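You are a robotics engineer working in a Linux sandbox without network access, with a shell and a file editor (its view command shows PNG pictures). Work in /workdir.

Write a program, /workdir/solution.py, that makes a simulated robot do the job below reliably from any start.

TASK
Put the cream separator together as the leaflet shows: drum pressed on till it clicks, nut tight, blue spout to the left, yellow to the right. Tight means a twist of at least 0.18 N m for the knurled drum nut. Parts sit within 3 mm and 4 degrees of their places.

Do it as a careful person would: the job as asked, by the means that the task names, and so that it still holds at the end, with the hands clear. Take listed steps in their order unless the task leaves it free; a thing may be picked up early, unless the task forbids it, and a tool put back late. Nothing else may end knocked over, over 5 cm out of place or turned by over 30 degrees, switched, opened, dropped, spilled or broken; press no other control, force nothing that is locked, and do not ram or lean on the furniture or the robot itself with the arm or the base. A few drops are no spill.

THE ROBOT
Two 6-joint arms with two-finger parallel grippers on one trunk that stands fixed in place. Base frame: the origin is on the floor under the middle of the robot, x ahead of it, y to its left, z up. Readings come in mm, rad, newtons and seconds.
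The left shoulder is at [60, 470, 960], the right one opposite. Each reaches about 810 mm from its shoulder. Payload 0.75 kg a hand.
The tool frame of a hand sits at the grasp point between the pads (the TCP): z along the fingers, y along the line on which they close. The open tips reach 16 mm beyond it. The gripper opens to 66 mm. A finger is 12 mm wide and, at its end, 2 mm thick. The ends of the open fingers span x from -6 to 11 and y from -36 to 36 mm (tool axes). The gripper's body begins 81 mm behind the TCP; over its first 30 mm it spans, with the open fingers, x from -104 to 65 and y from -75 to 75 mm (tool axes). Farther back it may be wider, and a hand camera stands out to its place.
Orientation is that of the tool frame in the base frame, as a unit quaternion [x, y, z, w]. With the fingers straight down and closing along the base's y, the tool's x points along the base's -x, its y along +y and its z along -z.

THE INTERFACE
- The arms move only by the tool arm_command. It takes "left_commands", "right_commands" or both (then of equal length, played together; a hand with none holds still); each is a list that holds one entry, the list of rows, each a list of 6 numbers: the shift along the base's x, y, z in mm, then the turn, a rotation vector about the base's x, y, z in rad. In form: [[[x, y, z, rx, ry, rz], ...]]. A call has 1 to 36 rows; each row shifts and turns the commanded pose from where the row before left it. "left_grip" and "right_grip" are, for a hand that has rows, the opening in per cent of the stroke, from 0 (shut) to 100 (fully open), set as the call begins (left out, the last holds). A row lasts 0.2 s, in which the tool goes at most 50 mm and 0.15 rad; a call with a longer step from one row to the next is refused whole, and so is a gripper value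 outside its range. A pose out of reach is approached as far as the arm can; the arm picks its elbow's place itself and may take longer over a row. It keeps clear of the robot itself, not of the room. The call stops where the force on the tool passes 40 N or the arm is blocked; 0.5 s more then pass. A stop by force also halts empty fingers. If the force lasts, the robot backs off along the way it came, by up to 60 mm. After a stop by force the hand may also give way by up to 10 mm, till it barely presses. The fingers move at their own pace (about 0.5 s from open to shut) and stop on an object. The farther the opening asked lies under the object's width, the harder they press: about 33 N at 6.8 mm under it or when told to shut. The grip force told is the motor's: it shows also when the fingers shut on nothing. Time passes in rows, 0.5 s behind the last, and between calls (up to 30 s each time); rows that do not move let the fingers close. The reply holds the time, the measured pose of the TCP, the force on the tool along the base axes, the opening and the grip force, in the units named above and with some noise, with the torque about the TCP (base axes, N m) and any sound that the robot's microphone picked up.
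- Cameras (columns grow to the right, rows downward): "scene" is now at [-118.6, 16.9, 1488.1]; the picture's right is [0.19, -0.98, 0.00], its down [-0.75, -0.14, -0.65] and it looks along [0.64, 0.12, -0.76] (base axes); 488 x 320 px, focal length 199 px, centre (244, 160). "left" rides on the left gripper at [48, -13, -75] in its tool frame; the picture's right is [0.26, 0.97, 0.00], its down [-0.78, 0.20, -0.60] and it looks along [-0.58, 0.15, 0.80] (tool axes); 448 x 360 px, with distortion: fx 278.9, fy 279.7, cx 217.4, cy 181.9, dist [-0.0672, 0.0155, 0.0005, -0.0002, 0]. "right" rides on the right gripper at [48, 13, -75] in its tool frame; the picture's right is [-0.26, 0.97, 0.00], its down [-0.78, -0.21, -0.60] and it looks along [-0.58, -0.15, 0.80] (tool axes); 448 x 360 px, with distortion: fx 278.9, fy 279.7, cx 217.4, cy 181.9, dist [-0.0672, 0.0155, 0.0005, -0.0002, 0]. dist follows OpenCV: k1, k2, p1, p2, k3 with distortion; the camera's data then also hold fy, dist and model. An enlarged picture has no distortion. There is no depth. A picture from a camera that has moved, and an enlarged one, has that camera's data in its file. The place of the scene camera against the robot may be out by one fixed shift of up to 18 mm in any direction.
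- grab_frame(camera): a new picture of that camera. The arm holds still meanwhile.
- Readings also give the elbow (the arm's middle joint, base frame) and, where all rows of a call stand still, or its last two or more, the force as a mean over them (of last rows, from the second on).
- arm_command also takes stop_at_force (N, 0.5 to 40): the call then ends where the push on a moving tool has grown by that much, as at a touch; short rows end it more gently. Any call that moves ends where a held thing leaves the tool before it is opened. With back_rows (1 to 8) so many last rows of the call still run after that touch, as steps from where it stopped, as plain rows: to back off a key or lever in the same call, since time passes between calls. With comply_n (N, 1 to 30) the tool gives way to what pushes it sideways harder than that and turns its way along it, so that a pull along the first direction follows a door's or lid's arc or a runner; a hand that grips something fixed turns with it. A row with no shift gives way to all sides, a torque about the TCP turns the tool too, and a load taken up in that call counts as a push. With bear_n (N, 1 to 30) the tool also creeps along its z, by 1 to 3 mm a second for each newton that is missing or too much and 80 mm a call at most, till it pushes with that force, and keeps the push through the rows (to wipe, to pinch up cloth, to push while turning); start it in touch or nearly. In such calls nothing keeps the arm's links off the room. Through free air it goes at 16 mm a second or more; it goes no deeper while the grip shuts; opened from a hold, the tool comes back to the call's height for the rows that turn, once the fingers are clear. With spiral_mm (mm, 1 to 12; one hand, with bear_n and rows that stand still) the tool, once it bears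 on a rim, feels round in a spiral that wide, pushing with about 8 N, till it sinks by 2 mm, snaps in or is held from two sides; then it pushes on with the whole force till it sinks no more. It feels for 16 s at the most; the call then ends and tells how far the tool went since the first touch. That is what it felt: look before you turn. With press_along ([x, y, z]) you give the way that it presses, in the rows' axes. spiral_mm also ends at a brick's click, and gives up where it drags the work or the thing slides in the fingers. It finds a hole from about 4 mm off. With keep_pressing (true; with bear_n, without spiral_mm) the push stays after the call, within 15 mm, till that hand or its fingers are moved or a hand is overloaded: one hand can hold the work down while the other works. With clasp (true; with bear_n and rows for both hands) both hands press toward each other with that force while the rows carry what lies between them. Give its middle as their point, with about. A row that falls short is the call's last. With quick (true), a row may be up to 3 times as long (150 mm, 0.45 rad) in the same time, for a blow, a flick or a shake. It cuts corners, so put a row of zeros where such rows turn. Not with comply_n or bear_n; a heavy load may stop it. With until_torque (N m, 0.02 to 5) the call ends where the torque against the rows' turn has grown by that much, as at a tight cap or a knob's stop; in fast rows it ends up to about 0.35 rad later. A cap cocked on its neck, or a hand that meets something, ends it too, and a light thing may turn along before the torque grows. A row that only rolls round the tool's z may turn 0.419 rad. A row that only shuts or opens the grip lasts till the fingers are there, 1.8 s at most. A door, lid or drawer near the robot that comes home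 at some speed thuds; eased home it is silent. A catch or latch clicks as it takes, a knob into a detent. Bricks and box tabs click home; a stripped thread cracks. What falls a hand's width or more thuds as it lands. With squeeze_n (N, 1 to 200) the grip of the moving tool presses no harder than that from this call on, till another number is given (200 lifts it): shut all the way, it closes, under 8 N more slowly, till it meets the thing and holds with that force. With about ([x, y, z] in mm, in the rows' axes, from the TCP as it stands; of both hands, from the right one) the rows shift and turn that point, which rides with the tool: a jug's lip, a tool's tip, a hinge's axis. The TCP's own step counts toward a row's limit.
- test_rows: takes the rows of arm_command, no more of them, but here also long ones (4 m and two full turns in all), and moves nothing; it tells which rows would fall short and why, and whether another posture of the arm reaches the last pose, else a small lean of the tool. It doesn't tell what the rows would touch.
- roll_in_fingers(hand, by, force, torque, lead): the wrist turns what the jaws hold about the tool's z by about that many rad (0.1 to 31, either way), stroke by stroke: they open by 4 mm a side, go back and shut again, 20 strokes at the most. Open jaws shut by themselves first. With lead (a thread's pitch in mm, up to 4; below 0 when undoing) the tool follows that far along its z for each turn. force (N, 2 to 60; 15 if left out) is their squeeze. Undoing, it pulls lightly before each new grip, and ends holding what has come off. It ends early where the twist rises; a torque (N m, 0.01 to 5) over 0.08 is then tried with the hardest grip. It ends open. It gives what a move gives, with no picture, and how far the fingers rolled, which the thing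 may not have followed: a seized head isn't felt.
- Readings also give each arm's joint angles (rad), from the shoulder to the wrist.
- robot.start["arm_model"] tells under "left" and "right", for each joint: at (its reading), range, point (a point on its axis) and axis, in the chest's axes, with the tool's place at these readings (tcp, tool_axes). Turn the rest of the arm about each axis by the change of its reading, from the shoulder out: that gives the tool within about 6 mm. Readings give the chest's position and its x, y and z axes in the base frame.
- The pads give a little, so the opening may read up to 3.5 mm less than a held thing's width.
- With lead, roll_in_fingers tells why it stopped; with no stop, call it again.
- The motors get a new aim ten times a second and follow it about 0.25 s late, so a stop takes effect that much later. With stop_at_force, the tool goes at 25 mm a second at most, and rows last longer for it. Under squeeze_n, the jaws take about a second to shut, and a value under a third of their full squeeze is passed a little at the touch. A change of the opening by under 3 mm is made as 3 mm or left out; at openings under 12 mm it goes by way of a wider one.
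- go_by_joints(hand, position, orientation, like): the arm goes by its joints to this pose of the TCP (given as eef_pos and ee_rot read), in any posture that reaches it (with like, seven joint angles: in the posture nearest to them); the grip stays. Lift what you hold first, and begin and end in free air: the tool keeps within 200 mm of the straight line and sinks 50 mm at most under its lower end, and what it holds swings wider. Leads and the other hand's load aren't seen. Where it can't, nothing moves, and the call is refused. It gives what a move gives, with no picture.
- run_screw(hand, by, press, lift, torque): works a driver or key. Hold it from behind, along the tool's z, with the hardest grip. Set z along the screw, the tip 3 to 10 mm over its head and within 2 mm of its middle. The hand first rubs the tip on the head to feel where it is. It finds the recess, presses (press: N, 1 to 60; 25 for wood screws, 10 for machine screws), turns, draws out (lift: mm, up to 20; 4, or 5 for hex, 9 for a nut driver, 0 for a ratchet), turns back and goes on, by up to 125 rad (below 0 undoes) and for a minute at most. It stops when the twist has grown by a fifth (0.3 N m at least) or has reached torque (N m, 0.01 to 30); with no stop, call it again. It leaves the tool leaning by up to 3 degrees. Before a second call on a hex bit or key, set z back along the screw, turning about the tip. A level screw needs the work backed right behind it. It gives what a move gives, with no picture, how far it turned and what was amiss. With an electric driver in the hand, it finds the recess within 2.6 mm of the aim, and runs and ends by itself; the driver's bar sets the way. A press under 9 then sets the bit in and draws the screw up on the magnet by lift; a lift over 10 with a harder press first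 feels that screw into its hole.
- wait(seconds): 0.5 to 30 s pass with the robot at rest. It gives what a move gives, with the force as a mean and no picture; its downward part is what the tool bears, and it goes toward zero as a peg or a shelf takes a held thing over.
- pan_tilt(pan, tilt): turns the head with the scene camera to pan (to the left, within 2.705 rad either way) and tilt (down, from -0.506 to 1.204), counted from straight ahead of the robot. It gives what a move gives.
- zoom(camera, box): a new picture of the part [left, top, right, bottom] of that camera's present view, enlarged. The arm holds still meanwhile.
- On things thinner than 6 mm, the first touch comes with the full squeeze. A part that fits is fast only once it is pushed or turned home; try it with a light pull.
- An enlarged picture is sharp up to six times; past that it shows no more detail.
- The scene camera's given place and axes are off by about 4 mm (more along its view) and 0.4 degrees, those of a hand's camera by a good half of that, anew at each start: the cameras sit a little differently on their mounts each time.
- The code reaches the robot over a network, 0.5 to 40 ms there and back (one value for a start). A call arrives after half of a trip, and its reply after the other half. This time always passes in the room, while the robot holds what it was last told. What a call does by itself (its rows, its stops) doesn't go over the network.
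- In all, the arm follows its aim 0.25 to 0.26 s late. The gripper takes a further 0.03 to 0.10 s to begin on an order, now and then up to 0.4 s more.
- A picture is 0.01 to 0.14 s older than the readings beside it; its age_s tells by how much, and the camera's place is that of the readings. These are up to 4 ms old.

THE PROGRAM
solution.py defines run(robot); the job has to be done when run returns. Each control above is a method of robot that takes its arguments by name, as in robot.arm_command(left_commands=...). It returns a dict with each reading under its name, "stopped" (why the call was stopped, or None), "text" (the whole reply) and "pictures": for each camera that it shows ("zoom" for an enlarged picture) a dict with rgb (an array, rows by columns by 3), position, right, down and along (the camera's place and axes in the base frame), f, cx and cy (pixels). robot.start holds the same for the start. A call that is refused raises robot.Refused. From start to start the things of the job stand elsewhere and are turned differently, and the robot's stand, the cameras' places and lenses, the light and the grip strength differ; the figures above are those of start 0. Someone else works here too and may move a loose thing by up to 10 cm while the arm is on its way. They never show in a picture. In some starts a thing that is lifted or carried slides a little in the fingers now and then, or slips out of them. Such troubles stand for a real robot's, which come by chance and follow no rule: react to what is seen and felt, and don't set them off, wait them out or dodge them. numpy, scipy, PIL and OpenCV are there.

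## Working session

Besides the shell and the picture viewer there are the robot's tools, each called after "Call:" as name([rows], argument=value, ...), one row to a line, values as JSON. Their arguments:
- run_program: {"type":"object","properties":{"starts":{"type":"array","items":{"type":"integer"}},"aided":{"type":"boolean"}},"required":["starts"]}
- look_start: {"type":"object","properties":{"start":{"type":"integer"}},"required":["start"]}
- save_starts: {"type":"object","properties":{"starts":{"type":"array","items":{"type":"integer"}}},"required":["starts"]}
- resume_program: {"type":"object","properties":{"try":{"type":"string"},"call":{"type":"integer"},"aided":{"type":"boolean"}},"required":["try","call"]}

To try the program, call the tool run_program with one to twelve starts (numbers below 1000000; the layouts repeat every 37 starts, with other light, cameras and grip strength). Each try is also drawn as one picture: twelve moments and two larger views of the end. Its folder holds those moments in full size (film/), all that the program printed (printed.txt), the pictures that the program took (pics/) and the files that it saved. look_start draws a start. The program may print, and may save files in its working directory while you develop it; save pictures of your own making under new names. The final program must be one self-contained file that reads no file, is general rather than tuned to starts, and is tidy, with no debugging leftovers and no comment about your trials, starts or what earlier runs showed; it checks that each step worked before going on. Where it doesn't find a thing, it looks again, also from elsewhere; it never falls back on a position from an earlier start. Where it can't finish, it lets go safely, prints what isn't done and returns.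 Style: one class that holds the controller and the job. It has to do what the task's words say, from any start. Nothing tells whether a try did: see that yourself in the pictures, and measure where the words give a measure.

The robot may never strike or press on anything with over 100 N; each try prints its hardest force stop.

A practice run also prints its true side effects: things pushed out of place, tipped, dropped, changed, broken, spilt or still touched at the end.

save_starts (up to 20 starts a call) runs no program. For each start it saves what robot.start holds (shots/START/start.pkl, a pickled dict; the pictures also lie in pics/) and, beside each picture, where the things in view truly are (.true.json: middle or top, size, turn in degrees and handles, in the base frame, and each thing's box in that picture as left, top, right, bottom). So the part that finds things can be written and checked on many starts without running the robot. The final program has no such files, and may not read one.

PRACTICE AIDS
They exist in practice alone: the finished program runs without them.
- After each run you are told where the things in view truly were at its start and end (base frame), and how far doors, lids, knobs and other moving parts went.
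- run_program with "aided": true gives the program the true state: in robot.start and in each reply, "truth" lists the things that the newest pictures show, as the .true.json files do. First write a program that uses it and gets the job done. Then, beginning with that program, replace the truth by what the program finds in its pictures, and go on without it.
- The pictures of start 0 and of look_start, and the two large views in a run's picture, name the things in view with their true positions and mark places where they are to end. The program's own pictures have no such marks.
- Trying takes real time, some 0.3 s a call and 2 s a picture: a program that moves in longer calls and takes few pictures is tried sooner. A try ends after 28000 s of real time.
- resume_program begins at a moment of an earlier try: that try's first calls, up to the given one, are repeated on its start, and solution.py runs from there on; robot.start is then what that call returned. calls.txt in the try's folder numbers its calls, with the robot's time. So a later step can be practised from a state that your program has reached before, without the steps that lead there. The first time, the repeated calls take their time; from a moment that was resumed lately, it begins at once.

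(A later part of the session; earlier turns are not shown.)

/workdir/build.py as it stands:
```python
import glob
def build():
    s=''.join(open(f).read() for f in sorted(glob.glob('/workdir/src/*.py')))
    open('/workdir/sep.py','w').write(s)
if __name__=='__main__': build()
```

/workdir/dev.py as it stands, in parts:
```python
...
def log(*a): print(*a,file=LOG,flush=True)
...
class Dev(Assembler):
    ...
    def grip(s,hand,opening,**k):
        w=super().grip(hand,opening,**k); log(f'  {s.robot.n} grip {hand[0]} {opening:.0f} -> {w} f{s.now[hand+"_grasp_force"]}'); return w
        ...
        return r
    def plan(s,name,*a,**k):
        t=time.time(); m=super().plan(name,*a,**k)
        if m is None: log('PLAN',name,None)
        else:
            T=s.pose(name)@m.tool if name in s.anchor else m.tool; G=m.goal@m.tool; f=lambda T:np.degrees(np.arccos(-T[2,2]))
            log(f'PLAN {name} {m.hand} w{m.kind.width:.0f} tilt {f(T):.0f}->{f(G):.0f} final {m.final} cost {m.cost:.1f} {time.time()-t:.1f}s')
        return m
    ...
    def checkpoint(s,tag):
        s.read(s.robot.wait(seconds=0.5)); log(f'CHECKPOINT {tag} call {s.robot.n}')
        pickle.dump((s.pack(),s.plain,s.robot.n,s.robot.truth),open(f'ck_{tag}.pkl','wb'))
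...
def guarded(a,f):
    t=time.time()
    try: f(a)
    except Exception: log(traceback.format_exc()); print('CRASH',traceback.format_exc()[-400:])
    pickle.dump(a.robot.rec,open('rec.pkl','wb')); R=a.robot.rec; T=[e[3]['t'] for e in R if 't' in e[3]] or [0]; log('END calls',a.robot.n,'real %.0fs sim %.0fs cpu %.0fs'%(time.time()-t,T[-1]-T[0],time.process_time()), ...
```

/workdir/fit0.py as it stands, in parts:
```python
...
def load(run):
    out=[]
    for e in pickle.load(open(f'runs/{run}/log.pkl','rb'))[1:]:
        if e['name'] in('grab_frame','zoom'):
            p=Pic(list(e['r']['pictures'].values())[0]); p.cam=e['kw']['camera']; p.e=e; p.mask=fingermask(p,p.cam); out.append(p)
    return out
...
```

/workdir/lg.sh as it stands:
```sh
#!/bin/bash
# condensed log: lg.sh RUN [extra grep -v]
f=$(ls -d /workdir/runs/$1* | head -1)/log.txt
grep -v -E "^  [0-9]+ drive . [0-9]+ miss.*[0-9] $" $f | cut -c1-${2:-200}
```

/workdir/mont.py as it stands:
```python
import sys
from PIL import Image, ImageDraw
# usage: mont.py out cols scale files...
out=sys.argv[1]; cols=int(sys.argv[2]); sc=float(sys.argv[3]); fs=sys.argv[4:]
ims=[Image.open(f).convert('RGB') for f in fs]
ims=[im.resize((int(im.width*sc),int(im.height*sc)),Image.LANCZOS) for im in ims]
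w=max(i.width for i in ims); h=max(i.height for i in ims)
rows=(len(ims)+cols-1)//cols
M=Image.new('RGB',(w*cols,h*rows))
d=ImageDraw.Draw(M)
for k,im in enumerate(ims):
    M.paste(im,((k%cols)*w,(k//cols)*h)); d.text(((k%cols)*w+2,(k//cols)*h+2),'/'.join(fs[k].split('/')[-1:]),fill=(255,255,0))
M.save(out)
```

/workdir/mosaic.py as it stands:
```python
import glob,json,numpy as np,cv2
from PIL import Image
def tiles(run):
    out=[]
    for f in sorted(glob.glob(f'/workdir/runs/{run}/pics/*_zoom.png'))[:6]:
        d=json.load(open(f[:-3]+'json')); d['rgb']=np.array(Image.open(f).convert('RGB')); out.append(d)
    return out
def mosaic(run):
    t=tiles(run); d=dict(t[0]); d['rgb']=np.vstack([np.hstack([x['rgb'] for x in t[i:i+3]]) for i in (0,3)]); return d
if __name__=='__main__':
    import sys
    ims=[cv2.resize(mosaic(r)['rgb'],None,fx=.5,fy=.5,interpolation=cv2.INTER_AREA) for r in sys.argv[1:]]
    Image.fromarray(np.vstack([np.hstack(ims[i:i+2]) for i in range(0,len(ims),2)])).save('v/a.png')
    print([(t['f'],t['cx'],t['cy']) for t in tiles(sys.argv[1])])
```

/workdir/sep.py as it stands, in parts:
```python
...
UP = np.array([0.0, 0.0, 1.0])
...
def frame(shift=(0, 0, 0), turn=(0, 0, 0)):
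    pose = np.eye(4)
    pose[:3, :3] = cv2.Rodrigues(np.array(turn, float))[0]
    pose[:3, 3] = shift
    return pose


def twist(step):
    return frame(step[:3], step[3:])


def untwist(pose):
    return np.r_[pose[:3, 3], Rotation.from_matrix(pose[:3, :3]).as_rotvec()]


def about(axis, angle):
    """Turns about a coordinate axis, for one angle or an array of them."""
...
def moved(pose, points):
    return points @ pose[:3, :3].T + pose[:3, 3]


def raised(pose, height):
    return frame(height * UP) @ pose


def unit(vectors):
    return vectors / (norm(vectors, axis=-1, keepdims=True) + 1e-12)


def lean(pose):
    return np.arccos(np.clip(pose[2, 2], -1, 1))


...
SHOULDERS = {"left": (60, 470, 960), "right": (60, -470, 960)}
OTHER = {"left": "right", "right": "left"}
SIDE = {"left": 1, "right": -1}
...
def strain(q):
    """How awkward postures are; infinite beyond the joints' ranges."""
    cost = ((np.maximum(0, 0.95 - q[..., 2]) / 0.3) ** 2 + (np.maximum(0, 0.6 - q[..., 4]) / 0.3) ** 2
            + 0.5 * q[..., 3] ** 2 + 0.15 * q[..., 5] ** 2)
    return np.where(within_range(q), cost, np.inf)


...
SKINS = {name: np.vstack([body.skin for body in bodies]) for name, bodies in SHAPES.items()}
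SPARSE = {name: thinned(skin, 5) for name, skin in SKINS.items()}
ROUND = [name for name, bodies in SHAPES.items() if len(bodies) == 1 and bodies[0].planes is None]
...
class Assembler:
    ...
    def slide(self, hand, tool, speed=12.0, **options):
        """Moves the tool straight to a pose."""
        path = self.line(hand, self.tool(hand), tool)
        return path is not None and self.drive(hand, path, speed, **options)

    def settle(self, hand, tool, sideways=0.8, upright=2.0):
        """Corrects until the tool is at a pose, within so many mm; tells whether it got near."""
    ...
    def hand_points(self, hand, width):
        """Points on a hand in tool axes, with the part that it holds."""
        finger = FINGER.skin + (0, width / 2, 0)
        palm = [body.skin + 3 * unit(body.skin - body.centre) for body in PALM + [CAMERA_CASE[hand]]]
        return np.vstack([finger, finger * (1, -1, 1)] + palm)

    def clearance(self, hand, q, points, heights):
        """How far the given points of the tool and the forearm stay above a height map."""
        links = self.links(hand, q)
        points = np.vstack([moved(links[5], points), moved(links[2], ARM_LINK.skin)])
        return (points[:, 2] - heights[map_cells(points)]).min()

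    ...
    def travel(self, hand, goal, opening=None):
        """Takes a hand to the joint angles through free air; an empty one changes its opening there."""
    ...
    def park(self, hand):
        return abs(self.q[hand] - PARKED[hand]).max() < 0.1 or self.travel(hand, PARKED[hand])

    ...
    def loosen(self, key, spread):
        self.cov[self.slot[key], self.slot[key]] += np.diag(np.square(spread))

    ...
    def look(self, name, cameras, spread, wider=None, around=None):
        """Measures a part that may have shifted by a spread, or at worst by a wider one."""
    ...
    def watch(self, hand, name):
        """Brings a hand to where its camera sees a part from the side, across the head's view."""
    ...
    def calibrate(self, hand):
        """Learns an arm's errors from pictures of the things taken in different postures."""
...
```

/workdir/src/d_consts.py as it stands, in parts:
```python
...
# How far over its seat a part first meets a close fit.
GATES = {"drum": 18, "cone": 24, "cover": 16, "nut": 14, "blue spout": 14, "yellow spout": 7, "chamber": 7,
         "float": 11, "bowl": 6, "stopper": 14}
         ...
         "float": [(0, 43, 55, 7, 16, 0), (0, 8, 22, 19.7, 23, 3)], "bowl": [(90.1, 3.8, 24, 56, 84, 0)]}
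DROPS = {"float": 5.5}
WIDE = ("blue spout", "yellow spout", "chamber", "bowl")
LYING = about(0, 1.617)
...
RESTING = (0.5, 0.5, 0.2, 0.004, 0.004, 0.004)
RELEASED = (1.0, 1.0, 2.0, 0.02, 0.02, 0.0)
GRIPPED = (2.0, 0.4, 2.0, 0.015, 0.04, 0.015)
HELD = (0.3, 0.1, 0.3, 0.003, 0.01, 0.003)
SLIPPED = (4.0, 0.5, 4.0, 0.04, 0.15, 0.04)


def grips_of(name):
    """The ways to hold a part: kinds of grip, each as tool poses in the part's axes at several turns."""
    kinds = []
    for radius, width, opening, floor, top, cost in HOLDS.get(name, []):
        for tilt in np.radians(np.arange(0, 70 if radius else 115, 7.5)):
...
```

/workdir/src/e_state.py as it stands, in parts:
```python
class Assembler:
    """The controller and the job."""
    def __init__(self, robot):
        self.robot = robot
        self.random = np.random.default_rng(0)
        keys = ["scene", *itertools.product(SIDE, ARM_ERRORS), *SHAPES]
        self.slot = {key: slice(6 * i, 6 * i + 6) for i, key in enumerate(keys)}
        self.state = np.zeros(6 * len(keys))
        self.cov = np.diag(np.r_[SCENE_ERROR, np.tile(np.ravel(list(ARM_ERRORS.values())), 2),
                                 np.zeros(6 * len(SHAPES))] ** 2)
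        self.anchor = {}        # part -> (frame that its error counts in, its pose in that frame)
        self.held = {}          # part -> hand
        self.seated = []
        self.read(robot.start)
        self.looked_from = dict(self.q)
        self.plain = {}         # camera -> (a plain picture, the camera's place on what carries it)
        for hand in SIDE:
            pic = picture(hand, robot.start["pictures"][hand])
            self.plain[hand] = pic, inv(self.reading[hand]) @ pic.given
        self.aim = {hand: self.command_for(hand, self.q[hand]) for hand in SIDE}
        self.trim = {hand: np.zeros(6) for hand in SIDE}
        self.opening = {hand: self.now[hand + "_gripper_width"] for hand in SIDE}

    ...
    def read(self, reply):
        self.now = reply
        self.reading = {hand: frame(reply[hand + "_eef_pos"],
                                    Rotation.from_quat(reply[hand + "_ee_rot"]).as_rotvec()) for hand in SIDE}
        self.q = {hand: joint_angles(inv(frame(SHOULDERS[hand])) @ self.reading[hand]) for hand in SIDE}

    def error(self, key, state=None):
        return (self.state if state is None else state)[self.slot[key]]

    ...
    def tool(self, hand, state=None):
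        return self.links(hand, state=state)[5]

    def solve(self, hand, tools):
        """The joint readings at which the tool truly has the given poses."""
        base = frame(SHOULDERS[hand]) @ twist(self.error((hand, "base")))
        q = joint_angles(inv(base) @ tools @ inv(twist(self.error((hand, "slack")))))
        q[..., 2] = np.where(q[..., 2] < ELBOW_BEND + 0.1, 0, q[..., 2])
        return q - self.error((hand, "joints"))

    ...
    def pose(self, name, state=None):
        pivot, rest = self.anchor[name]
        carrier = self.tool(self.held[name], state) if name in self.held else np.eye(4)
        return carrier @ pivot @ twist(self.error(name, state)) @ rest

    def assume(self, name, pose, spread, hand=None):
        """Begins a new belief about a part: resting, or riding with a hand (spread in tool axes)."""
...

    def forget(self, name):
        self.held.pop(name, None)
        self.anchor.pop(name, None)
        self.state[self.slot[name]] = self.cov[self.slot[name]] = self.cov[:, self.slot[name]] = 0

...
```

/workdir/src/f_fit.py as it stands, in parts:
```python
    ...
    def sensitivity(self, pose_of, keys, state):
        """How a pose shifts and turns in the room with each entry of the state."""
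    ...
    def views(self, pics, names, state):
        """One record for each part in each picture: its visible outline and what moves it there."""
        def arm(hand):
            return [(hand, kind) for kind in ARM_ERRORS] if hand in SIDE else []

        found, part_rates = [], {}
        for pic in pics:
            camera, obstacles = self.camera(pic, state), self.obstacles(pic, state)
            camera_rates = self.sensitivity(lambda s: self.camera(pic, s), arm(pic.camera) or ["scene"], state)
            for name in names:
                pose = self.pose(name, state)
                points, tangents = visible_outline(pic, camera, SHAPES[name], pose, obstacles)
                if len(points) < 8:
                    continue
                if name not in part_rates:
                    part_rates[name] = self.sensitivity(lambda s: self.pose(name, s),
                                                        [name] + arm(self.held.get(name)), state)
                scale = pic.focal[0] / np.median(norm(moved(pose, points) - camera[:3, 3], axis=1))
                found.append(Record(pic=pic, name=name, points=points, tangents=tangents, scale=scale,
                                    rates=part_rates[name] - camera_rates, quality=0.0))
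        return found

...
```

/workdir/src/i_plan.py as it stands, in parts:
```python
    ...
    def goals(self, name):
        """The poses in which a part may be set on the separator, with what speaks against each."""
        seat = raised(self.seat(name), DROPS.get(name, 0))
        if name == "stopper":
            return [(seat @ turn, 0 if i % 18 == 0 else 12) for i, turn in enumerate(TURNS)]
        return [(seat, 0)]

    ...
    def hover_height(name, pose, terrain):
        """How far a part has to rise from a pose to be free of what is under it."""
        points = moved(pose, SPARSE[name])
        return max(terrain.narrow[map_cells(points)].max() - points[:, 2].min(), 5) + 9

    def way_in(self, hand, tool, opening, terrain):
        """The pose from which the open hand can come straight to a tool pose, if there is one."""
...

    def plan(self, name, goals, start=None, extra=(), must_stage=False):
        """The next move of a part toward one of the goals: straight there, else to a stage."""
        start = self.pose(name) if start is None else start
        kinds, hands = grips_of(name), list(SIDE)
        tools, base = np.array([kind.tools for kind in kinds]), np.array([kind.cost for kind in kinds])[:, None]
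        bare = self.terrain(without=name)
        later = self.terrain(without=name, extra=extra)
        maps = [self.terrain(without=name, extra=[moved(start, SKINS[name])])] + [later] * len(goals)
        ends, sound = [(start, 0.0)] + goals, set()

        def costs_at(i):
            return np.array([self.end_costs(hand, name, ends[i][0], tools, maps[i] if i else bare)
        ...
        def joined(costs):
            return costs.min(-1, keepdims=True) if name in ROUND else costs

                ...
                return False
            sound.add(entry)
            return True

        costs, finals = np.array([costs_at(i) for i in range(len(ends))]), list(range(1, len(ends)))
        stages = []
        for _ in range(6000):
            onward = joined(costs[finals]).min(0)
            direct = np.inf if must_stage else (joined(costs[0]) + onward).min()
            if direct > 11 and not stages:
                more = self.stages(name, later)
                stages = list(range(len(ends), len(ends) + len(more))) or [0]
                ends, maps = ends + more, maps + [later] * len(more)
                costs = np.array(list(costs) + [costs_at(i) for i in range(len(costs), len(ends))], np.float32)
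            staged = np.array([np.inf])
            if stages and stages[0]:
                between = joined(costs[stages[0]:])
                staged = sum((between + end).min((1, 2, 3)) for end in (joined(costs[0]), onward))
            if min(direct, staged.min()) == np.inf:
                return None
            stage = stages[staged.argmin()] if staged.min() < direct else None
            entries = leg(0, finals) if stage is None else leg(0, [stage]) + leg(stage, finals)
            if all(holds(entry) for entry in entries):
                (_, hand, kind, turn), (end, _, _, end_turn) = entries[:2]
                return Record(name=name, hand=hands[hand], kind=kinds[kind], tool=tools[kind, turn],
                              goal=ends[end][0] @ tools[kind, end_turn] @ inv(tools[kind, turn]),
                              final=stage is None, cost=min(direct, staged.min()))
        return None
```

```bash
cd /workdir; cp -r src old/src_2004; python - <<'EOF'
import re
def sub(fn,a,b,cnt=1):
    s=open(fn).read(); assert a in s,(fn,a); open(fn,'w').write(s.replace(a,b,cnt))
sub('src/e_state.py','''        self.seated = []
''','''        self.seated = []        # parts that ride with the motor
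''')
sub('src/e_state.py','''        carrier = self.tool(self.held[name], state) if name in self.held else np.eye(4)
        return carrier @ pivot @ twist(self.error(name, state)) @ rest
''','''        carrier = (self.tool(self.held[name], state) if name in self.held
                   else self.pose("motor", state) if name in self.seated else np.eye(4))
        return carrier @ pivot @ twist(self.error(name, state)) @ rest
''')
sub('src/e_state.py','''    def forget(self, name):
        self.held.pop(name, None)
''','''    def count_as_seated(self, name):
        self.assume(name, inv(self.pose("motor")) @ self.pose(name), RESTING)
        self.seated.append(name)

    def forget(self, name):
        self.seated = [other for other in self.seated if other != name]
        self.held.pop(name, None)
''')
sub('src/f_fit.py','''                    part_rates[name] = self.sensitivity(lambda s: self.pose(name, s),
                                                        [name] + arm(self.held.get(name)), state)
''','''                    keys = [name] + arm(self.held.get(name)) + ["motor"] * (name in self.seated)
                    part_rates[name] = self.sensitivity(lambda s: self.pose(name, s), keys, state)
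''')
sub('src/d_consts.py','''DROPS = {"float": 5.5}
''','''DROPS = {"float": 5.5}                  # how far over its seat a part is let go, to fall into it
THREAD = 10.7                           # how far the nut is screwed down
SQUEEZES = {"cone": 10}                 # N, for parts that give in a hard grip
''')
sub('src/d_consts.py','"nut": 14,','"nut": 3,')
sub('src/d_consts.py','''RELEASED =''','''NUDGED = (6.0, 6.0, 2.0, 0.03, 0.03, 0.08)
RELEASED =''')
sub('src/d_consts.py','''SLIPPED = (4.0, 0.5, 4.0, 0.04, 0.15, 0.04)
''','''SLIPPED = (4.0, 0.5, 4.0, 0.04, 0.15, 0.04)
CREPT = (0.3, 0.3, 0.0, 0.0, 0.0, 0.0)  # the motor, on the board


class Stuck(Exception):
    """The job can't go on."""
''')
sub('src/i_plan.py','''        seat = raised(self.seat(name), DROPS.get(name, 0))
''','''        seat = raised(self.seat(name), THREAD if name == "nut" else DROPS.get(name, 0))
''')
sub('src/i_plan.py','''    def plan(self, name, goals, start=None, extra=(), must_stage=False):
        """The next move of a part toward one of the goals: straight there, else to a stage."""
        start = self.pose(name) if start is None else start
''','''    def plan(self, name, limit, extra=()):
        """A part's next move: straight to the separator if that costs under a limit, else the cheapest way."""
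        start, goals = self.pose(name), self.goals(name)
''')
sub('src/i_plan.py','''            direct = np.inf if must_stage else (joined(costs[0]) + onward).min()
            if direct > 11 and not stages:
''','''            direct = (joined(costs[0]) + onward).min() if limit else np.inf
            if direct > limit and not stages:
''')
sub('src/i_plan.py','''                return Record(name=name, hand=hands[hand], kind=kinds[kind], tool=tools[kind, turn],
''','''                return Record(name=name, hand=hands[hand], kind=kinds[kind], tool=tools[kind, turn], start=start,
''')
EOF
cat > src/k_job.py <<'EOF'
    # ------------------------------------------------------------ handling parts

    def tool_for(self, name, pose):
        """The tool pose that brings a held part to a pose."""
        return pose @ inv(self.pose(name)) @ self.tool(self.held[name])

    def misfit(self, name, pose):
        """How far a part is from a pose: sideways and upward in mm, leaning and turned in degrees."""
        between = inv(pose) @ self.pose(name)
        turn = abs(np.arctan2(between[1, 0], between[0, 0])) if name.endswith("spout") else 0
        return np.array([norm(between[:2, 3]), abs(between[2, 3]), np.degrees(lean(between)), np.degrees(turn)])

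    def pick(self, move):
        """Takes a part as planned and lifts it clear; tells whether the hand holds it."""
        name, hand, kind = move.name, move.hand, move.kind
        self.park(OTHER[hand])
        outside = self.way_in(hand, self.pose(name) @ move.tool, kind.opening, self.terrain())
        if outside is None or not self.travel(hand, self.solve(hand, outside), kind.opening):
            return False
        outside = inv(self.pose(name)) @ outside
        for share in (0.65, 1.0):
            if not self.look(name, [hand], RESTING):
                return False
            self.slide(hand, self.pose(name) @ outside @ twist(share * untwist(inv(outside) @ move.tool)))
        self.look(name, [hand], RESTING)
        self.settle(hand, self.pose(name) @ move.tool)
        move.width = self.grip(hand, 0, squeeze_n=SQUEEZES.get(name, 200))
        if not kind.width - 4.5 < move.width < kind.width + 3:
            return False
        self.assume(name, self.tool(hand) @ inv(move.tool), GRIPPED, hand)
        rise = self.hover_height(name, self.pose(name), self.terrain(without=name))
        self.slide(hand, raised(self.tool(hand), rise))
        return self.look(name, [hand], HELD, SLIPPED)

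    def check(self, move):
        """Measures a held part against its goal; tells whether the hand still has it."""
        self.loosen("motor", CREPT)
        cameras = ["scene", *SIDE] if move.final else ["scene", move.hand]
        return self.look(move.name, cameras, HELD, SLIPPED, moved(move.goal, SPARSE[move.name]))

    def align(self, move, height, near):
        """Brings the held part over its goal, by sight; tells whether it is still in the hand."""
        name, hand, over = move.name, move.hand, raised(move.goal, height)
        for _ in range(3):
            self.settle(hand, self.tool_for(name, over), near, 2.5)
            if not self.check(move):
                return False
            if (self.misfit(name, over) < (near + 0.3, 4, 1.8, 1.5)).all():
                break
        return True

    def bring(self, move):
        name, hand = move.name, move.hand
        rise = self.hover_height(name, move.goal, self.terrain(without=name))
        if not self.travel(hand, self.solve(hand, self.tool_for(name, raised(move.goal, rise)))):
            return False
        if not move.final:
            return self.align(move, rise, 4.0)
        self.watch(OTHER[hand], name)
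        gate = GATES[name] + 5
        return (rise < gate + 8 or self.align(move, rise, 2.0)) and self.align(move, gate, 0.8)

    def lower(self, move, push=5):
        name, hand = move.name, move.hand
        self.slide(hand, self.tool_for(name, move.goal), 5.0, push=push, learn=False)
        return self.check(move)

    def press(self, move):
        """Pushes the held part down, harder and harder, until it clicks."""
        for push in range(12, 60, 6):
            self.slide(move.hand, self.tool_for(move.name, move.goal), push=push, learn=False)
            if self.now.get("heard"):
                return True
            if self.now["stopped"] or self.now[move.hand + "_contact_force"][2] > 33:
                break
        return False

    def release(self, move):
        """Lets go of a part and draws the hand back."""
        name, hand = move.name, move.hand
        self.slide(hand, self.tool(hand), learn=False)
        pose = self.pose(name)
        self.grip(hand, move.kind.opening)
        self.assume(name, raised(pose, -DROPS.get(name, 0) * move.final), RELEASED if name in ROUND else (*RELEASED[:5], 0.02))
        outside = self.way_in(hand, self.tool(hand), move.kind.opening, self.terrain())
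        self.slide(hand, raised(self.tool(hand), 35) if outside is None else outside)

    # ------------------------------------------------------------ the nut

    def widest_stroke(self):
        """The hand, the grip and the headings, clockwise, that turn the nut farthest in one go."""
        terrain, seat, found = self.terrain(without="nut"), self.seat("nut"), []
        for hand, kind in itertools.product(SIDE, grips_of("nut")[4:10]):
            points = self.hand_points(hand, kind.opening)[::3]
            headings = np.arctan2(*(seat[:2, 3] - SHOULDERS[hand][:2])[::-1]) + np.radians(np.arange(90, -91, -5))
            low, high = (self.solve(hand, raised(seat, rise) @ about(2, headings) @ kind.tools[0]) for rise in (0, 12))
            good = [max(strain(a), strain(b)) < 4.5 and self.clearance(hand, a, points, terrain.narrow) > 0
                    for a, b in zip(low, high)]
            runs = [[i for i, _ in run] for fine, run in itertools.groupby(enumerate(good), lambda e: e[1]) if fine]
            if runs:
                found.append((hand, kind, headings[max(runs, key=len)]))
        return max(found, key=lambda entry: len(entry[2]) - entry[1].cost, default=None)

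    def arc(self, hand, kind, headings):
        """Joint angles that take a hand round the nut."""
        place = frame((*self.pose("motor")[:2, 3], self.pose("nut")[2, 3] + 1))
        return list(self.solve(hand, place @ about(2, headings) @ kind.tools[0]))


def run(robot):
    Assembler(robot).run()
EOF
python build.py
sed -i 's/def plan(s,name,\*a,\*\*k)/def plan(s,name,*a,**k)/' dev.py
cat > solution.py <<'EOF'
import sys; sys.path.insert(0,'/workdir')
from dev import *
def tr(a,n):
    T=a.robot.truth; M=np.array([*T['motor']['centre'][:2],758]); t=T[n]; L=SKINS[n]
    P=frame(t['centre'],(0,0,np.radians(t['yaw'])))@frame(-(L.max(0)+L.min(0))/2)
    log('TRUE',n,(P[:3,3]-M).round(1),'yaw',t['yaw'],'tilt',t['tilt'],'foot',np.array(t['foot_top_z'])-758,'motor',T['motor']['centre'],T['motor']['yaw'])
def job(a):
    a.grip('left',46); a.seated=[]
    for n in ('drum','cone','cover','nut'): a.count_as_seated(n)
    a.slide('left',a.way_in('left',a.tool('left'),46,a.terrain())); a.park('left')
    a.look('motor',['scene'],(4,4,0,0,0,0)); log(a.pose('motor')[:3,3])
    for h in SIDE:
        a.loosen((h,'joints'),[.004]*6); a.calibrate(h)
    a.checkpoint('bare')
    for n in ('blue spout','yellow spout'):
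        m=a.move=a.plan(n,11)
        log('pick',a.pick(m)); tr(a,n); log('bring',a.bring(m)); tr(a,n); a.checkpoint(n[:3]+'_over')
        log('lower',a.lower(m,3),a.misfit(n,m.goal)); tr(a,n); log('lower',a.lower(m,8),a.misfit(n,m.goal)); tr(a,n)
        a.release(m); a.look(n,['scene',*SIDE],RESTING,NUDGED); tr(a,n); a.count_as_seated(n); a.checkpoint(n[:3])
def run(robot): guarded(start(robot,resume='/workdir/runs/022_start0/ck_nut_stop.pkl'),job)
EOF
```

```text
(no output)
```

Call:
resume_program(try="022_start0", call=416, aided=true)

```text
start 0: the program ran to its end; ended at 674 s after 90 calls; force stops 0; side effects: none; picture: runs/024_start0/film.png
truly, at the start (base frame, mm): dividing cone middle [400.0, -12.0, 775.0], turned -90.0 degrees; drum cover middle [411.0, -130.0, 780.0], turned 51.0 degrees; skim milk spout middle [605.0, -215.0, 774.0], turned 0.0 degrees; cream spout middle [401.0, -286.0, 774.0], turned 107.0 degrees; float chamber middle [420.0, 197.0, 779.0], turned -90.0 degrees; milk float middle [408.0, 403.0, 769.0], turned 18.0 degrees; separator bowl middle [580.0, 323.0, 800.0], turned -90.0 degrees; milk stopper middle [695.0, 107.0, 802.0], turned -122.0 degrees; separator drum middle [400.0, 75.0, 792.0], turned -90.0 degrees; knurled drum nut middle [490.0, -100.0, 764.0], turned -90.0 degrees; separator motor middle [565.0, 25.0, 820.0], turned -90.0 degrees; dairy board middle [515.0, 25.0, 764.0], turned -90.0 degrees
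truly, at the end (base frame, mm): drum cover middle [561.0, 23.0, 898.0], turned 68.0 degrees; skim milk spout middle [396.0, -84.0, 774.0], turned -179.0 degrees; cream spout middle [557.0, -13.0, 901.0], turned -7.0 degrees; float chamber middle [420.0, 197.0, 779.0], turned -90.0 degrees; milk float middle [408.0, 403.0, 769.0], turned 18.0 degrees; separator bowl middle [580.0, 323.0, 800.0], turned -90.0 degrees; milk stopper middle [695.0, 107.0, 802.0], turned -122.0 degrees; separator drum middle [561.0, 23.0, 899.0], turned -13.0 degrees; knurled drum nut middle [561.0, 23.0, 926.0], turned -33.0 degrees; separator motor middle [561.0, 23.0, 820.0], turned -93.0 degrees; dairy board middle [515.0, 25.0, 764.0], turned -90.0 degrees; cream separator leaflet middle [839.0, -266.0, 883.0], turned -96.0 degrees
```

```bash
cd /workdir; ./lg.sh 024 210
```

```text
  417 grip l 46 -> 46.4 f0.0
 0420 match motor q0.89 S:mot90/280 (0.0 0.0 0.0 tilt 0.0 -0.0) err[0. 0. 0.] tt0
[541.61  37.48 758.  ]
  421 grip l 66 -> 66.1 f0.1
 0423 match motor q0.75 L:mot75/191,dru48,cov48 (0.0 0.0 0.0 tilt 0.0 -0.0) err[ 0. -0.  0.] tt0
 0425 match motor q0.82 L:mot82/133 (0.0 0.0 0.0 tilt 0.0 -0.0) err[ 0. -0.  0.] tt0
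 0427 match motor q0.70 L:mot70/140 (0.0 0.0 0.0 tilt 0.0 -0.0) err[ 0. -0.  0.] tt0
  429 grip r 66 -> 65.7 f0.1
 0431 match motor q0.71 R:mot71/188 (0.0 0.0 0.0 tilt 0.0 -0.0) err[ 0. -0.  0.] tt0
 0433 match motor q0.69 R:mot69/133,bow34,dru48,cov49 (0.0 0.0 0.0 tilt 0.0 -0.0) err[ 0. -0.  0.] tt0
 0435 match motor q0.70 R:mot71/136,nut43 (0.0 0.0 0.0 tilt 0.0 -0.0) err[ 0. -0.  0.] tt0
CHECKPOINT bare call 437
PLAN blue spout right w4 tilt 0->0 final False cost 9.4 0.5s
  438 grip r 19 -> 19.4 f0.1
 0440 match blue spout q0.61 R:blu61/125 (43.6 -197.9 -0.1 tilt 0.1 0.0 yaw -1.1) err[-1.1 -0.4 -0.1] tt0
 0442 match blue spout q0.43 R:yel33,blu44/79 (43.5 -197.8 -0.2 tilt 0.1 0.0 yaw -1.1) err[-1.3 -0.3 -0.1] tt0
 0444 match blue spout q0.42 R:blu42/69 (43.6 -198.0 -0.1 tilt -0.0 0.0 yaw -1.1) err[-1.1 -0.5 -0.1] tt0
  447 grip r 0 -> 2.3 f33.1
 0449 match blue spout q0.55 R:yel33,blu56/114 (43.5 -197.6 8.5 tilt -0.4 1.2 yaw -1.0) err[-1.3 -0.8 -3.7] tt0
pick True
TRUE blue spout [  43.3 -196.5   13. ] yaw 1.0 tilt 0 foot [12. 45.] motor [561.0, 23.0, 820.0] -93.0
 0452 match blue spout q0.55 S:boa5,blu56/390 R:blu52/120 (-163.9 -150.2 15.3 tilt -0.4 1.5 yaw -179.0) err[ 1.2 -1.3 -2.8] tt2
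 0452b match blue spout q0.57 S:boa5,blu62/392 R:blu43/116 (-163.9 -150.0 16.2 tilt -1.0 1.7 yaw -177.3) err[-0.1 -1.1 -2. ] tt2
bring True
TRUE blue spout [-164.6 -148.5   17. ] yaw -178.0 tilt 2 foot [13. 52.] motor [561.0, 23.0, 820.0] -93.0
CHECKPOINT blu_over call 453
  454 drive r 3 miss [-0.2 -0.4 -1.6|-0.2 0.1 0.1] F [1 1 2] w2.3 {'push': 3, 'learn': False}
 0456 match blue spout q0.63 S:boa6,blu61/362 R:blu72/86 (-163.3 -148.4 -1.3 tilt 0.1 0.2 yaw -179.9) err[ 1.6 -0.8 -2.5] tt1
lower True [0.47 1.32 0.22 0.12]
TRUE blue spout [-164.3 -147.5    1. ] yaw -179.0 tilt 1 foot [ 0. 34.] motor [561.0, 23.0, 820.0] -93.0
  457 drive r 1 miss [-0.5 -0.9 -3.7|-0.1 0.0 0.0] F [0 0 8] w2.3 {'push': 8, 'learn': False}
 0459 match blue spout q0.61 S:boa3,blu58/364 R:blu74/84 (-163.6 -148.9 -2.7 tilt 0.3 0.1 yaw -179.9) err[ 1.4 -1.4 -2.8] tt0
lower True [0.97 2.75 0.28 0.1 ]
TRUE blue spout [-164.3 -147.5    0. ] yaw -179.0 tilt 0 foot [ 0. 32.] motor [561.0, 23.0, 820.0] -93.0
  460 drive r 1 miss [0.6 0.8 0.1|0.2 -0.1 0.0] F [2 3 1] w2.3 {'learn': False}
  461 grip r 19 -> 19.4 f0.1
 0465 match blue spout q0.62 S:boa3,blu64/420 L: R:blu55/113 (-163.1 -148.0 -1.7 tilt 0.0 -0.0 yaw -179.7) err[ 1.7 -0.5 -1.7] tt0
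TRUE blue spout [-164.3 -147.5    0. ] yaw -179.0 tilt 0 foot [ 0. 32.] motor [561.0, 23.0, 820.0] -93.0
CHECKPOINT blu call 466
PLAN yellow spout right w6 tilt 45->45 final True cost 2.7 0.1s
 0468 match yellow spout q0.58 R:boa11,yel58/235 (-190.8 -319.9 -0.0 tilt 0.2 0.0 yaw 108.5) err[ 0.5 -0.5 -0.1] tt0
 0470 match yellow spout q0.57 R:yel58/227 (-190.7 -320.2 -0.0 tilt 0.4 0.0 yaw 108.5) err[ 0.7 -0.8 -0.2] tt0
 0472 match yellow spout q0.60 R:yel60/132 (-190.7 -320.3 -0.0 tilt 0.4 0.2 yaw 108.4) err[ 0.7 -0.9 -0.3] tt0
  476 grip r 0 -> 2.7 f32.9
 0478 match yellow spout q0.60 R:yel60/180 (-195.5 -317.8 14.1 tilt 1.7 1.2 yaw 107.6) err[ 1.4  1.5 -0. ] tt2
pick True
TRUE yellow spout [-197.4 -315.3   13. ] yaw 101.0 tilt 2 foot [10. 48.] motor [561.0, 23.0, 820.0] -93.0
 0484 match yellow spout q0.68 S:yel80/270 L:nut36,yel67/386 R:yel54/171 (1.5 1.4 174.1 tilt 0.1 -0.5 yaw -0.2) err[ 4.5 -0.7 -0.2] tt1
 0490 match yellow spout q0.69 S:cov39,yel76/261 L:mot48,nut46,yel72/397 R:dru13,yel46/130 (0.1 -0.1 147.3 tilt 0.1 0.1 yaw -0.1) err[ 4.  -0.1  0.4] tt0
bring True
TRUE yellow spout [  0.   -0.2 147. ] yaw -7.0 tilt 0 foot [147. 179.] motor [561.0, 23.0, 820.0] -93.0
CHECKPOINT yel_over call 491
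  492 drive r 2 miss [-1.4 -1.9 -3.9|-0.4 1.0 -0.5] F [-1 -2  1] w2.7 {'push': 3, 'learn': False}
 0495 match yellow spout q0.62 S:cov50,yel68/246 L:mot49,dru42,yel61/366 R:mot0,nut45,yel55/122 (-0.9 -1.4 134.1 tilt 1.1 -0.2 yaw -0.6) err[ 4.1 -0.4  0. ] tt2
lower True [1.86 2.86 1.1  0.59]
TRUE yellow spout [ -1.   -1.2 134. ] yaw -7.0 tilt 2 foot [131. 169.] motor [561.0, 23.0, 820.0] -93.0
  496 drive r 1 miss [-0.4 -3.4 -7.5|-0.0 1.2 -0.7] F [3 3 3] w2.7 {'push': 8, 'learn': False}
 0499 match yellow spout q0.23 S:yel25/241 L:yel23/359 R:mot0,yel15/114 (-0.6 -2.9 129.9 tilt 1.2 0.0 yaw -0.7) err[ 3.4 -1.9 -1. ] tt4
 0499b match yellow spout q0.70 S:yel80/241 L:yel68/363 R:mot0,yel56/106 (0.0 -1.0 132.4 tilt 2.2 -3.0 yaw -0.7) err[ 4.2 -0.8 -0.3] tt4
lower True [1.19 4.58 3.73 0.68]
TRUE yellow spout [  0.6  -1.3 131. ] yaw -8.0 tilt 4 foot [124. 170.] motor [561.0, 23.0, 820.0] -93.0
  500 drive r 1 miss [0.2 0.5 1.5|0.1 0.2 -0.1] F [1 1 0] w2.7 {'learn': False}
  501 grip r 19 -> 19.4 f0.1
 0505 match yellow spout q0.35 S:dru38,cov50,yel41/278 L:mot48,yel28/426 R:yel44/178 (-0.2 -2.6 130.5 tilt 0.6 -5.0 yaw -0.5) err[ 3.7 -0.9  0.5] tt9
 0505b match yellow spout q0.67 S:dru44,yel81/283 L:mot49,yel62/426 R:yel58/171 (0.1 -1.4 132.3 tilt -1.2 -8.9 yaw -0.1) err[ 3.8 -0.5 -0. ] tt9
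TRUE yellow spout [  0.   -3.2 127. ] yaw -7.0 tilt 9 foot [113. 174.] motor [561.0, 23.0, 820.0] -93.0
CHECKPOINT yel call 506
END calls 506 real 118s sim 109s cpu 9s {'arm_command': (46, 88), 'wait': (5, 5), 'zoom': (15, 6), 'grab_frame': (24, 10)}
```

```bash
cd /workdir; R=runs/024_start0/ov; python mont.py v/a.png 3 0.55 $R/0440_right.jpg $R/0444_right.jpg $R/0449_right.jpg $R/0459_scene.jpg $R/0459_right.jpg $R/0472_right.jpg $R/0490_scene.jpg $R/0490_left.jpg $R/0490_right.jpg
```

```text
(no output)
```

View /workdir/v/a.png

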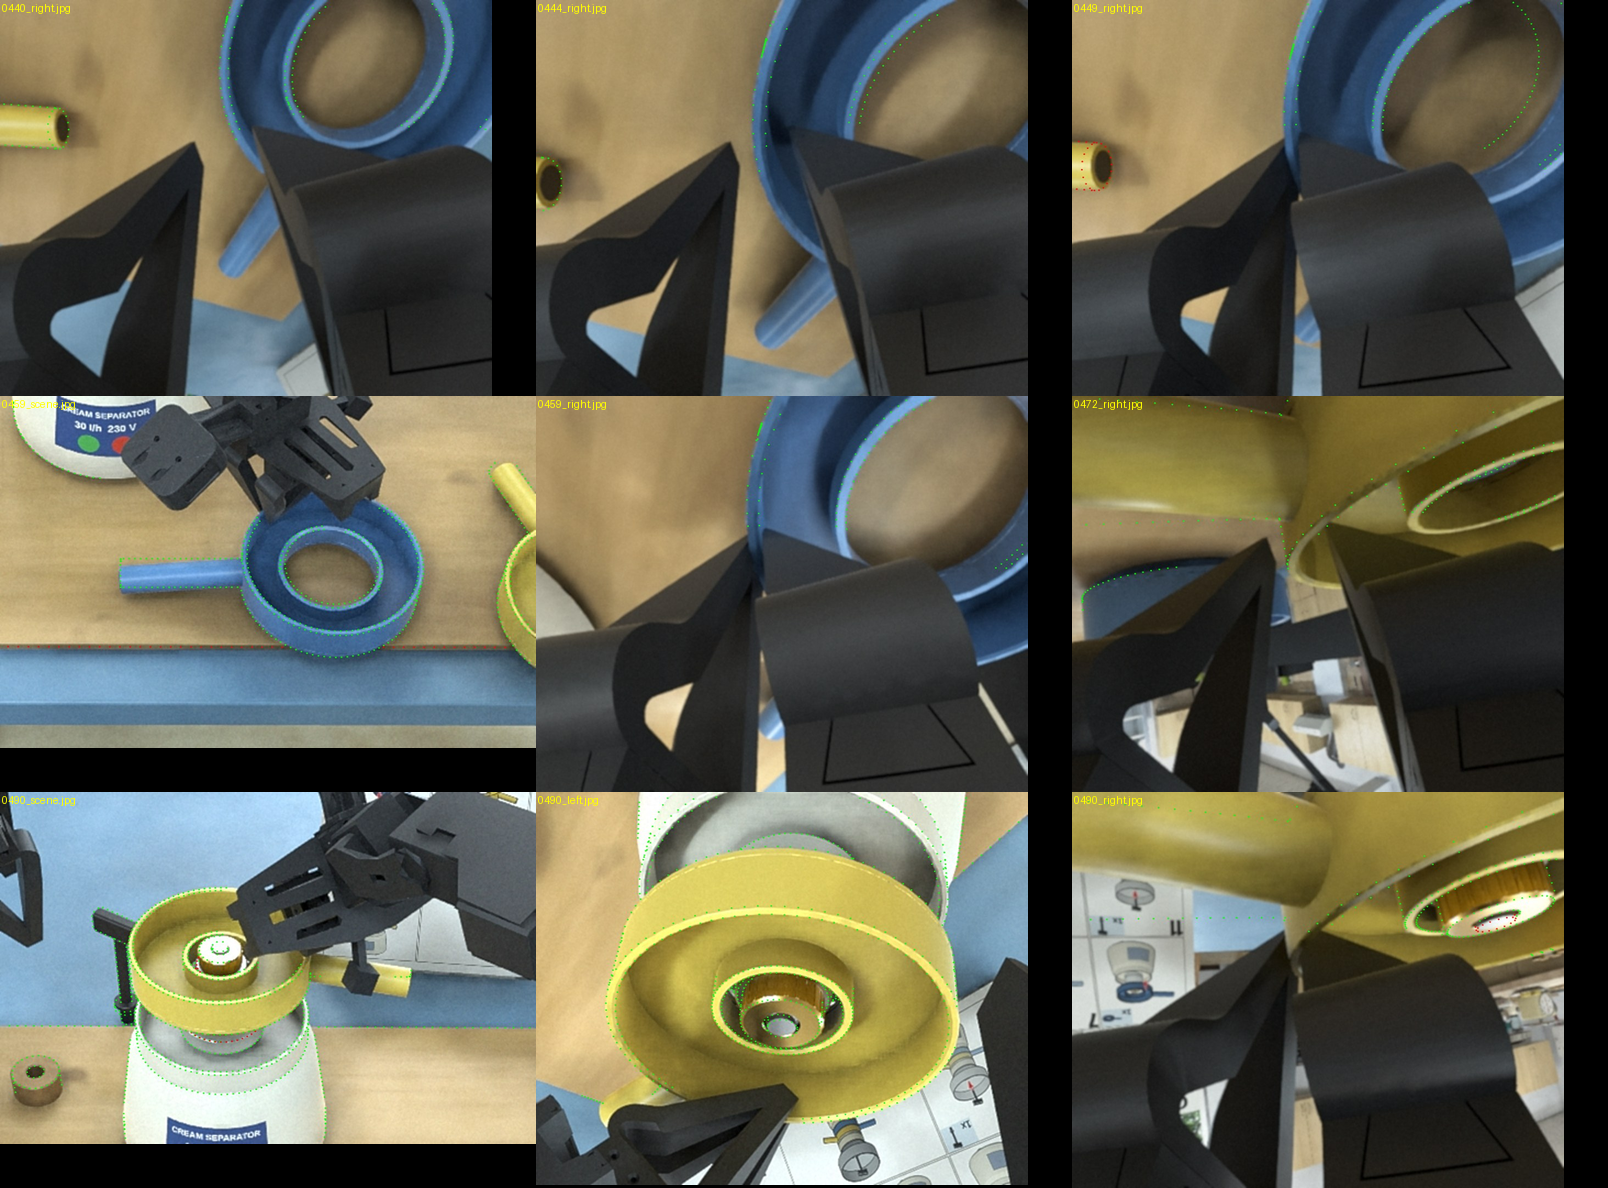

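```bash
cd /workdir; R=runs/024_start0/ov; python mont.py v/a.png 2 0.85 $R/0484_scene.jpg $R/0484_left.jpg $R/0505b_scene.jpg $R/0505b_right.jpg; cat fit1.py | head -70
```

```text
from fit0 import *
import os
pics=load('006_start0')[1:]+load('007_start0')
if os.path.exists('bundle.pkl'):
    cams,par0,PO=pickle.load(open('bundle.pkl','rb'))
    for n in par:
        for k in par[n]: par[n][k]=par0.get(n,{}).get(k,par[n][k])
else:
    cams=[]
    for k,p in enumerate(pics):
        if p.e['name']=='zoom' and p.cam!='scene': Cm=p.given@inv(pics[k-1].given)@cams[-1]
        else: Cm=align(p,p.given,par,PO)
        cams.append(refine(p,Cm,par,PO)[0])
for a in sys.argv[1:]:
    n,k,v=a.split(':'); par[n][k]=float(v)
keys=[(n,k) for n in par for k in par[n]]; base=[n for n in PO if not n.endswith('tube')]; PO0=truth_poses(things)
nk=len(keys); ng=nk+3*len(base)
for rng in (6,5,4,3,3,2,2,2):
    H=np.eye(ng)*np.r_[[1/2.**2]*nk,[1/.15**2,1/.15**2,1/.005**2]*len(base)]*30; g=np.zeros(ng); st=[]
    for i,n in enumerate(base):
        E=inv(PO0[n])@PO[n]; g[nk+3*i:nk+3*i+3]=-np.diag(H)[nk+3*i:nk+3*i+3]*np.r_[E[:2,3],logR(E[:3,:3])[2]]
    for p,Cm in zip(pics,cams):
        SS=samples(p,Cm,par,PO); X,u,n=geom(p,Cm,par,PO,SS); r,w=edges(p,u,n,rng); p.q=np.mean((w>0)&(abs(r)<1)); w=w/(1+(r/(rng*.25))**2)**2*(p.q>.4)
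        Jc=camjac(p,X,n); Jg=np.zeros((len(r),ng)); o=0
        for m,S in SS.items():
            sl=slice(o,o+len(S)); o+=len(S)
            for k in par[m]:
                par[m][k]+=.01; x=app(inv(Cm)@PO[m]@sub(m,par),points(prof(m,par),S)[0]); par[m][k]-=.01
                Jg[sl,keys.index((m,k))]=((p.proj(x)-u[sl])*n[sl]).sum(1)/.01
            i=base.index({'btube':'blue','ytube':'yellow'}.get(m,m)); pl=app(sub(m,par),points(prof(m,par),S)[0])
            for j,e in enumerate(np.eye(6)[[0,1,5]]*[1e-2,1e-2,0,0,0,1e-4]):
                Jg[sl,nk+3*i+j]=((p.proj(app(inv(Cm)@PO[m]@twist(e),pl))-u[sl])*n[sl]).sum(1)/e.max()
        A=Jc.T@(Jc*w[:,None])+np.diag(1/np.r_[[3.]*3,[.01]*3]**2); B=Jc.T@(Jg*w[:,None]); b=Jc.T@(w*r); Ai=np.linalg.inv(A)
        H+=Jg.T@(Jg*w[:,None])-B.T@Ai@B; g+=Jg.T@(w*r)-B.T@Ai@b; st.append((Ai,B,b))
    d=np.linalg.solve(H,g)
    for (n,k),v in zip(keys,d): par[n][k]+=v
    for i,n in enumerate(base): v=d[nk+3*i:nk+3*i+3]; PO[n]=PO[n]@twist(np.r_[v[:2],0,0,0,v[2]])
    PO['btube']=PO['blue']; PO['ytube']=PO['yellow']
    cams=[c@twist(Ai@(b-B@d)) for c,(Ai,B,b) in zip(cams,st)]
pickle.dump((cams,par,PO),open('bundle.pkl','wb'))
for n in par: print(n,' '.join(f'{k}={v:.1f}' for k,v in par[n].items()),(inv(PO0[n])@PO[n])[:2,3].round(2))
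print(' '.join('%.2f'%p.q for p in pics))
Z=[(p,c) for p,c in zip(pics,cams) if p.e['name']=='zoom' and p.cam!='scene']
sheet([draw(*Z[i],par,PO)[::-1,::-1] for i in (0,3,5,6,8,10,14,16,18,19,22,23)],'v/a.png')
```

View /workdir/v/a.png

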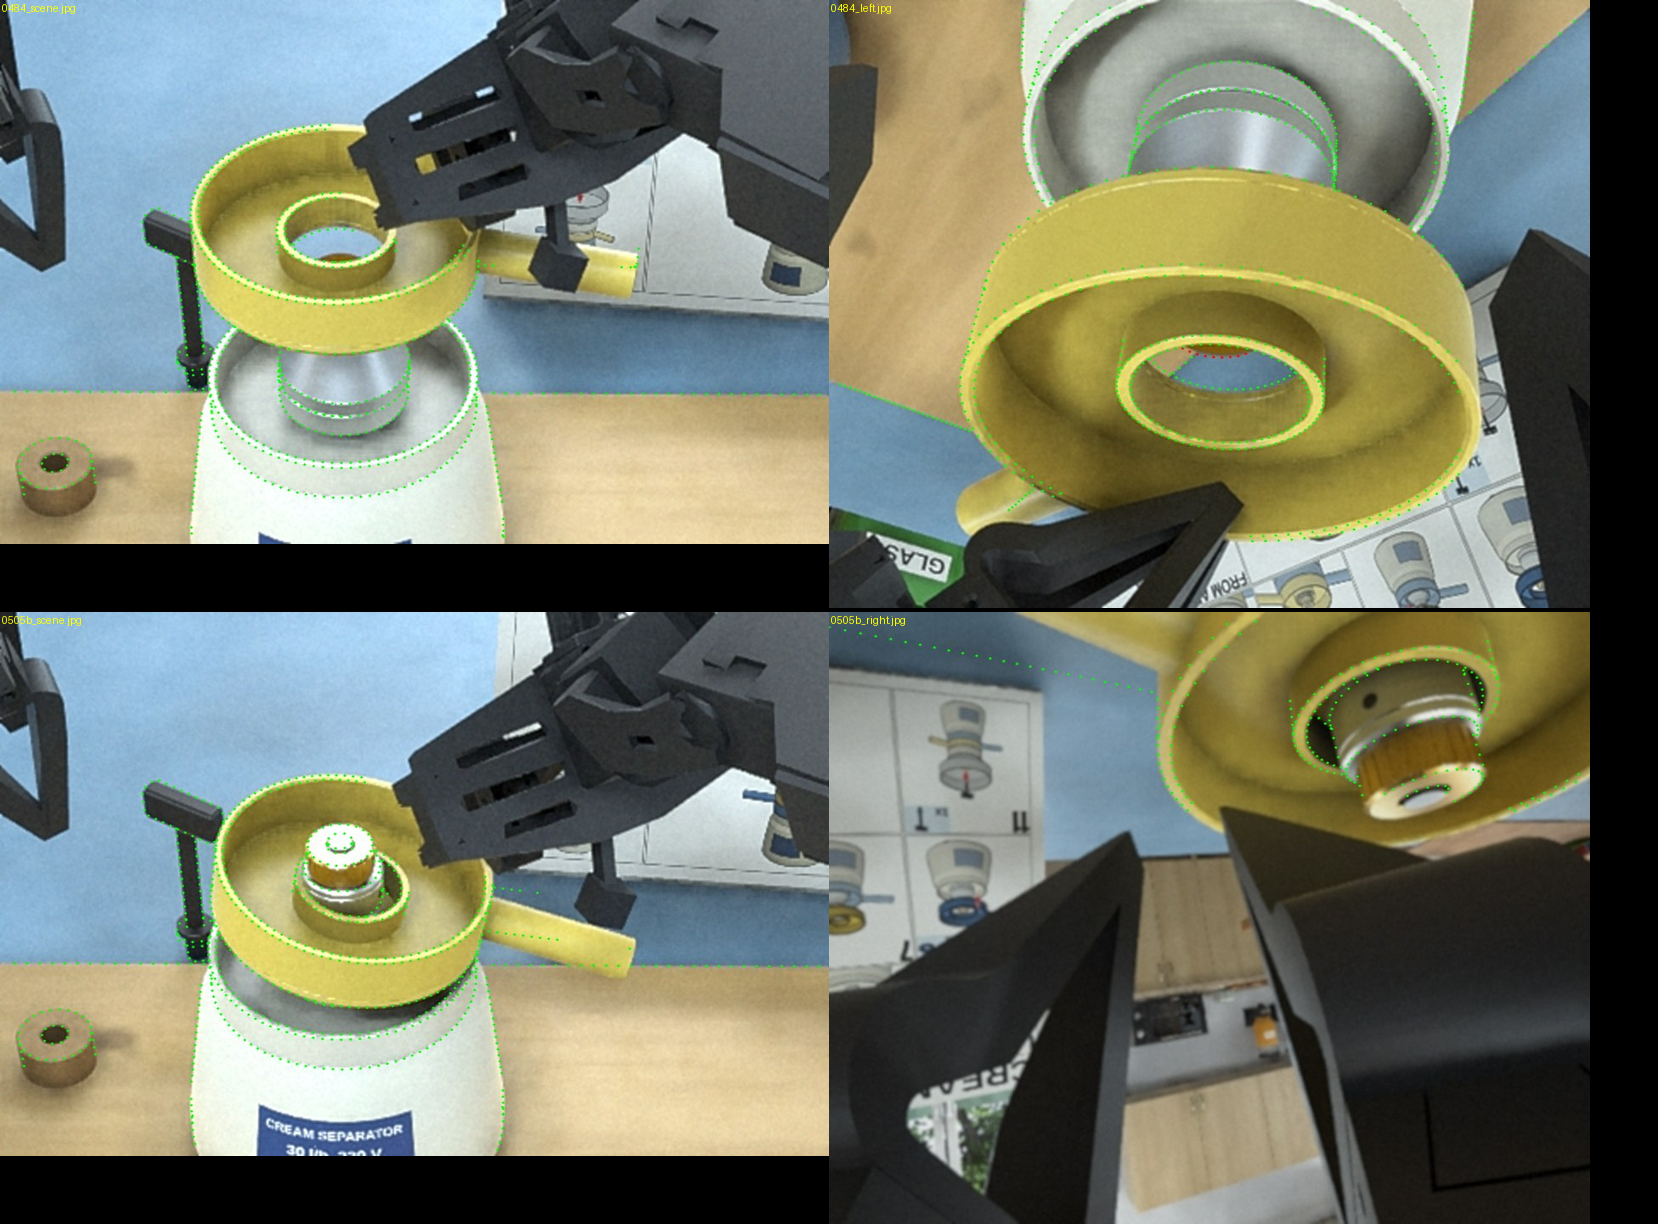

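```bash
cd /workdir; cat > t7.py <<'EOF'
from off import *
d,plain,n,truth=pickle.load(open('runs/024_start0/ck_yel_over.pkl','rb')); a=Assembler.__new__(Assembler); vars(a).update(d); a.plain=plain
m=a.move; P=inv(a.pose(m.name))@a.tool(m.hand)
for T in (m.tool,P):
    hd=unit(T[:3,2]*(1,1,0)); print('along',T[:3,3]@hd,'side',T[:3,3]@np.cross(UP,hd),'z',T[2,3],'tilt',np.degrees(np.arccos(-T[2,2])),'tip along',moved(T,np.array([[3.5,0,16],[2.5,0,0]]))@hd,moved(T,np.array([[3.5,0,16],[2.5,0,0]]))[:,2])
EOF
python t7.py
```

```text
along 4.908636608927578 side -58.39999999991741 z 30.97056274847714 tilt 45.00000000000001 tip along [13.75  3.14] [17.18 29.2 ]
along -0.12394048705512069 side -57.98459826233576 z 31.632053083502 tilt 44.52273451583553 tip along [ 8.6  -1.91] [17.77 29.88]
```

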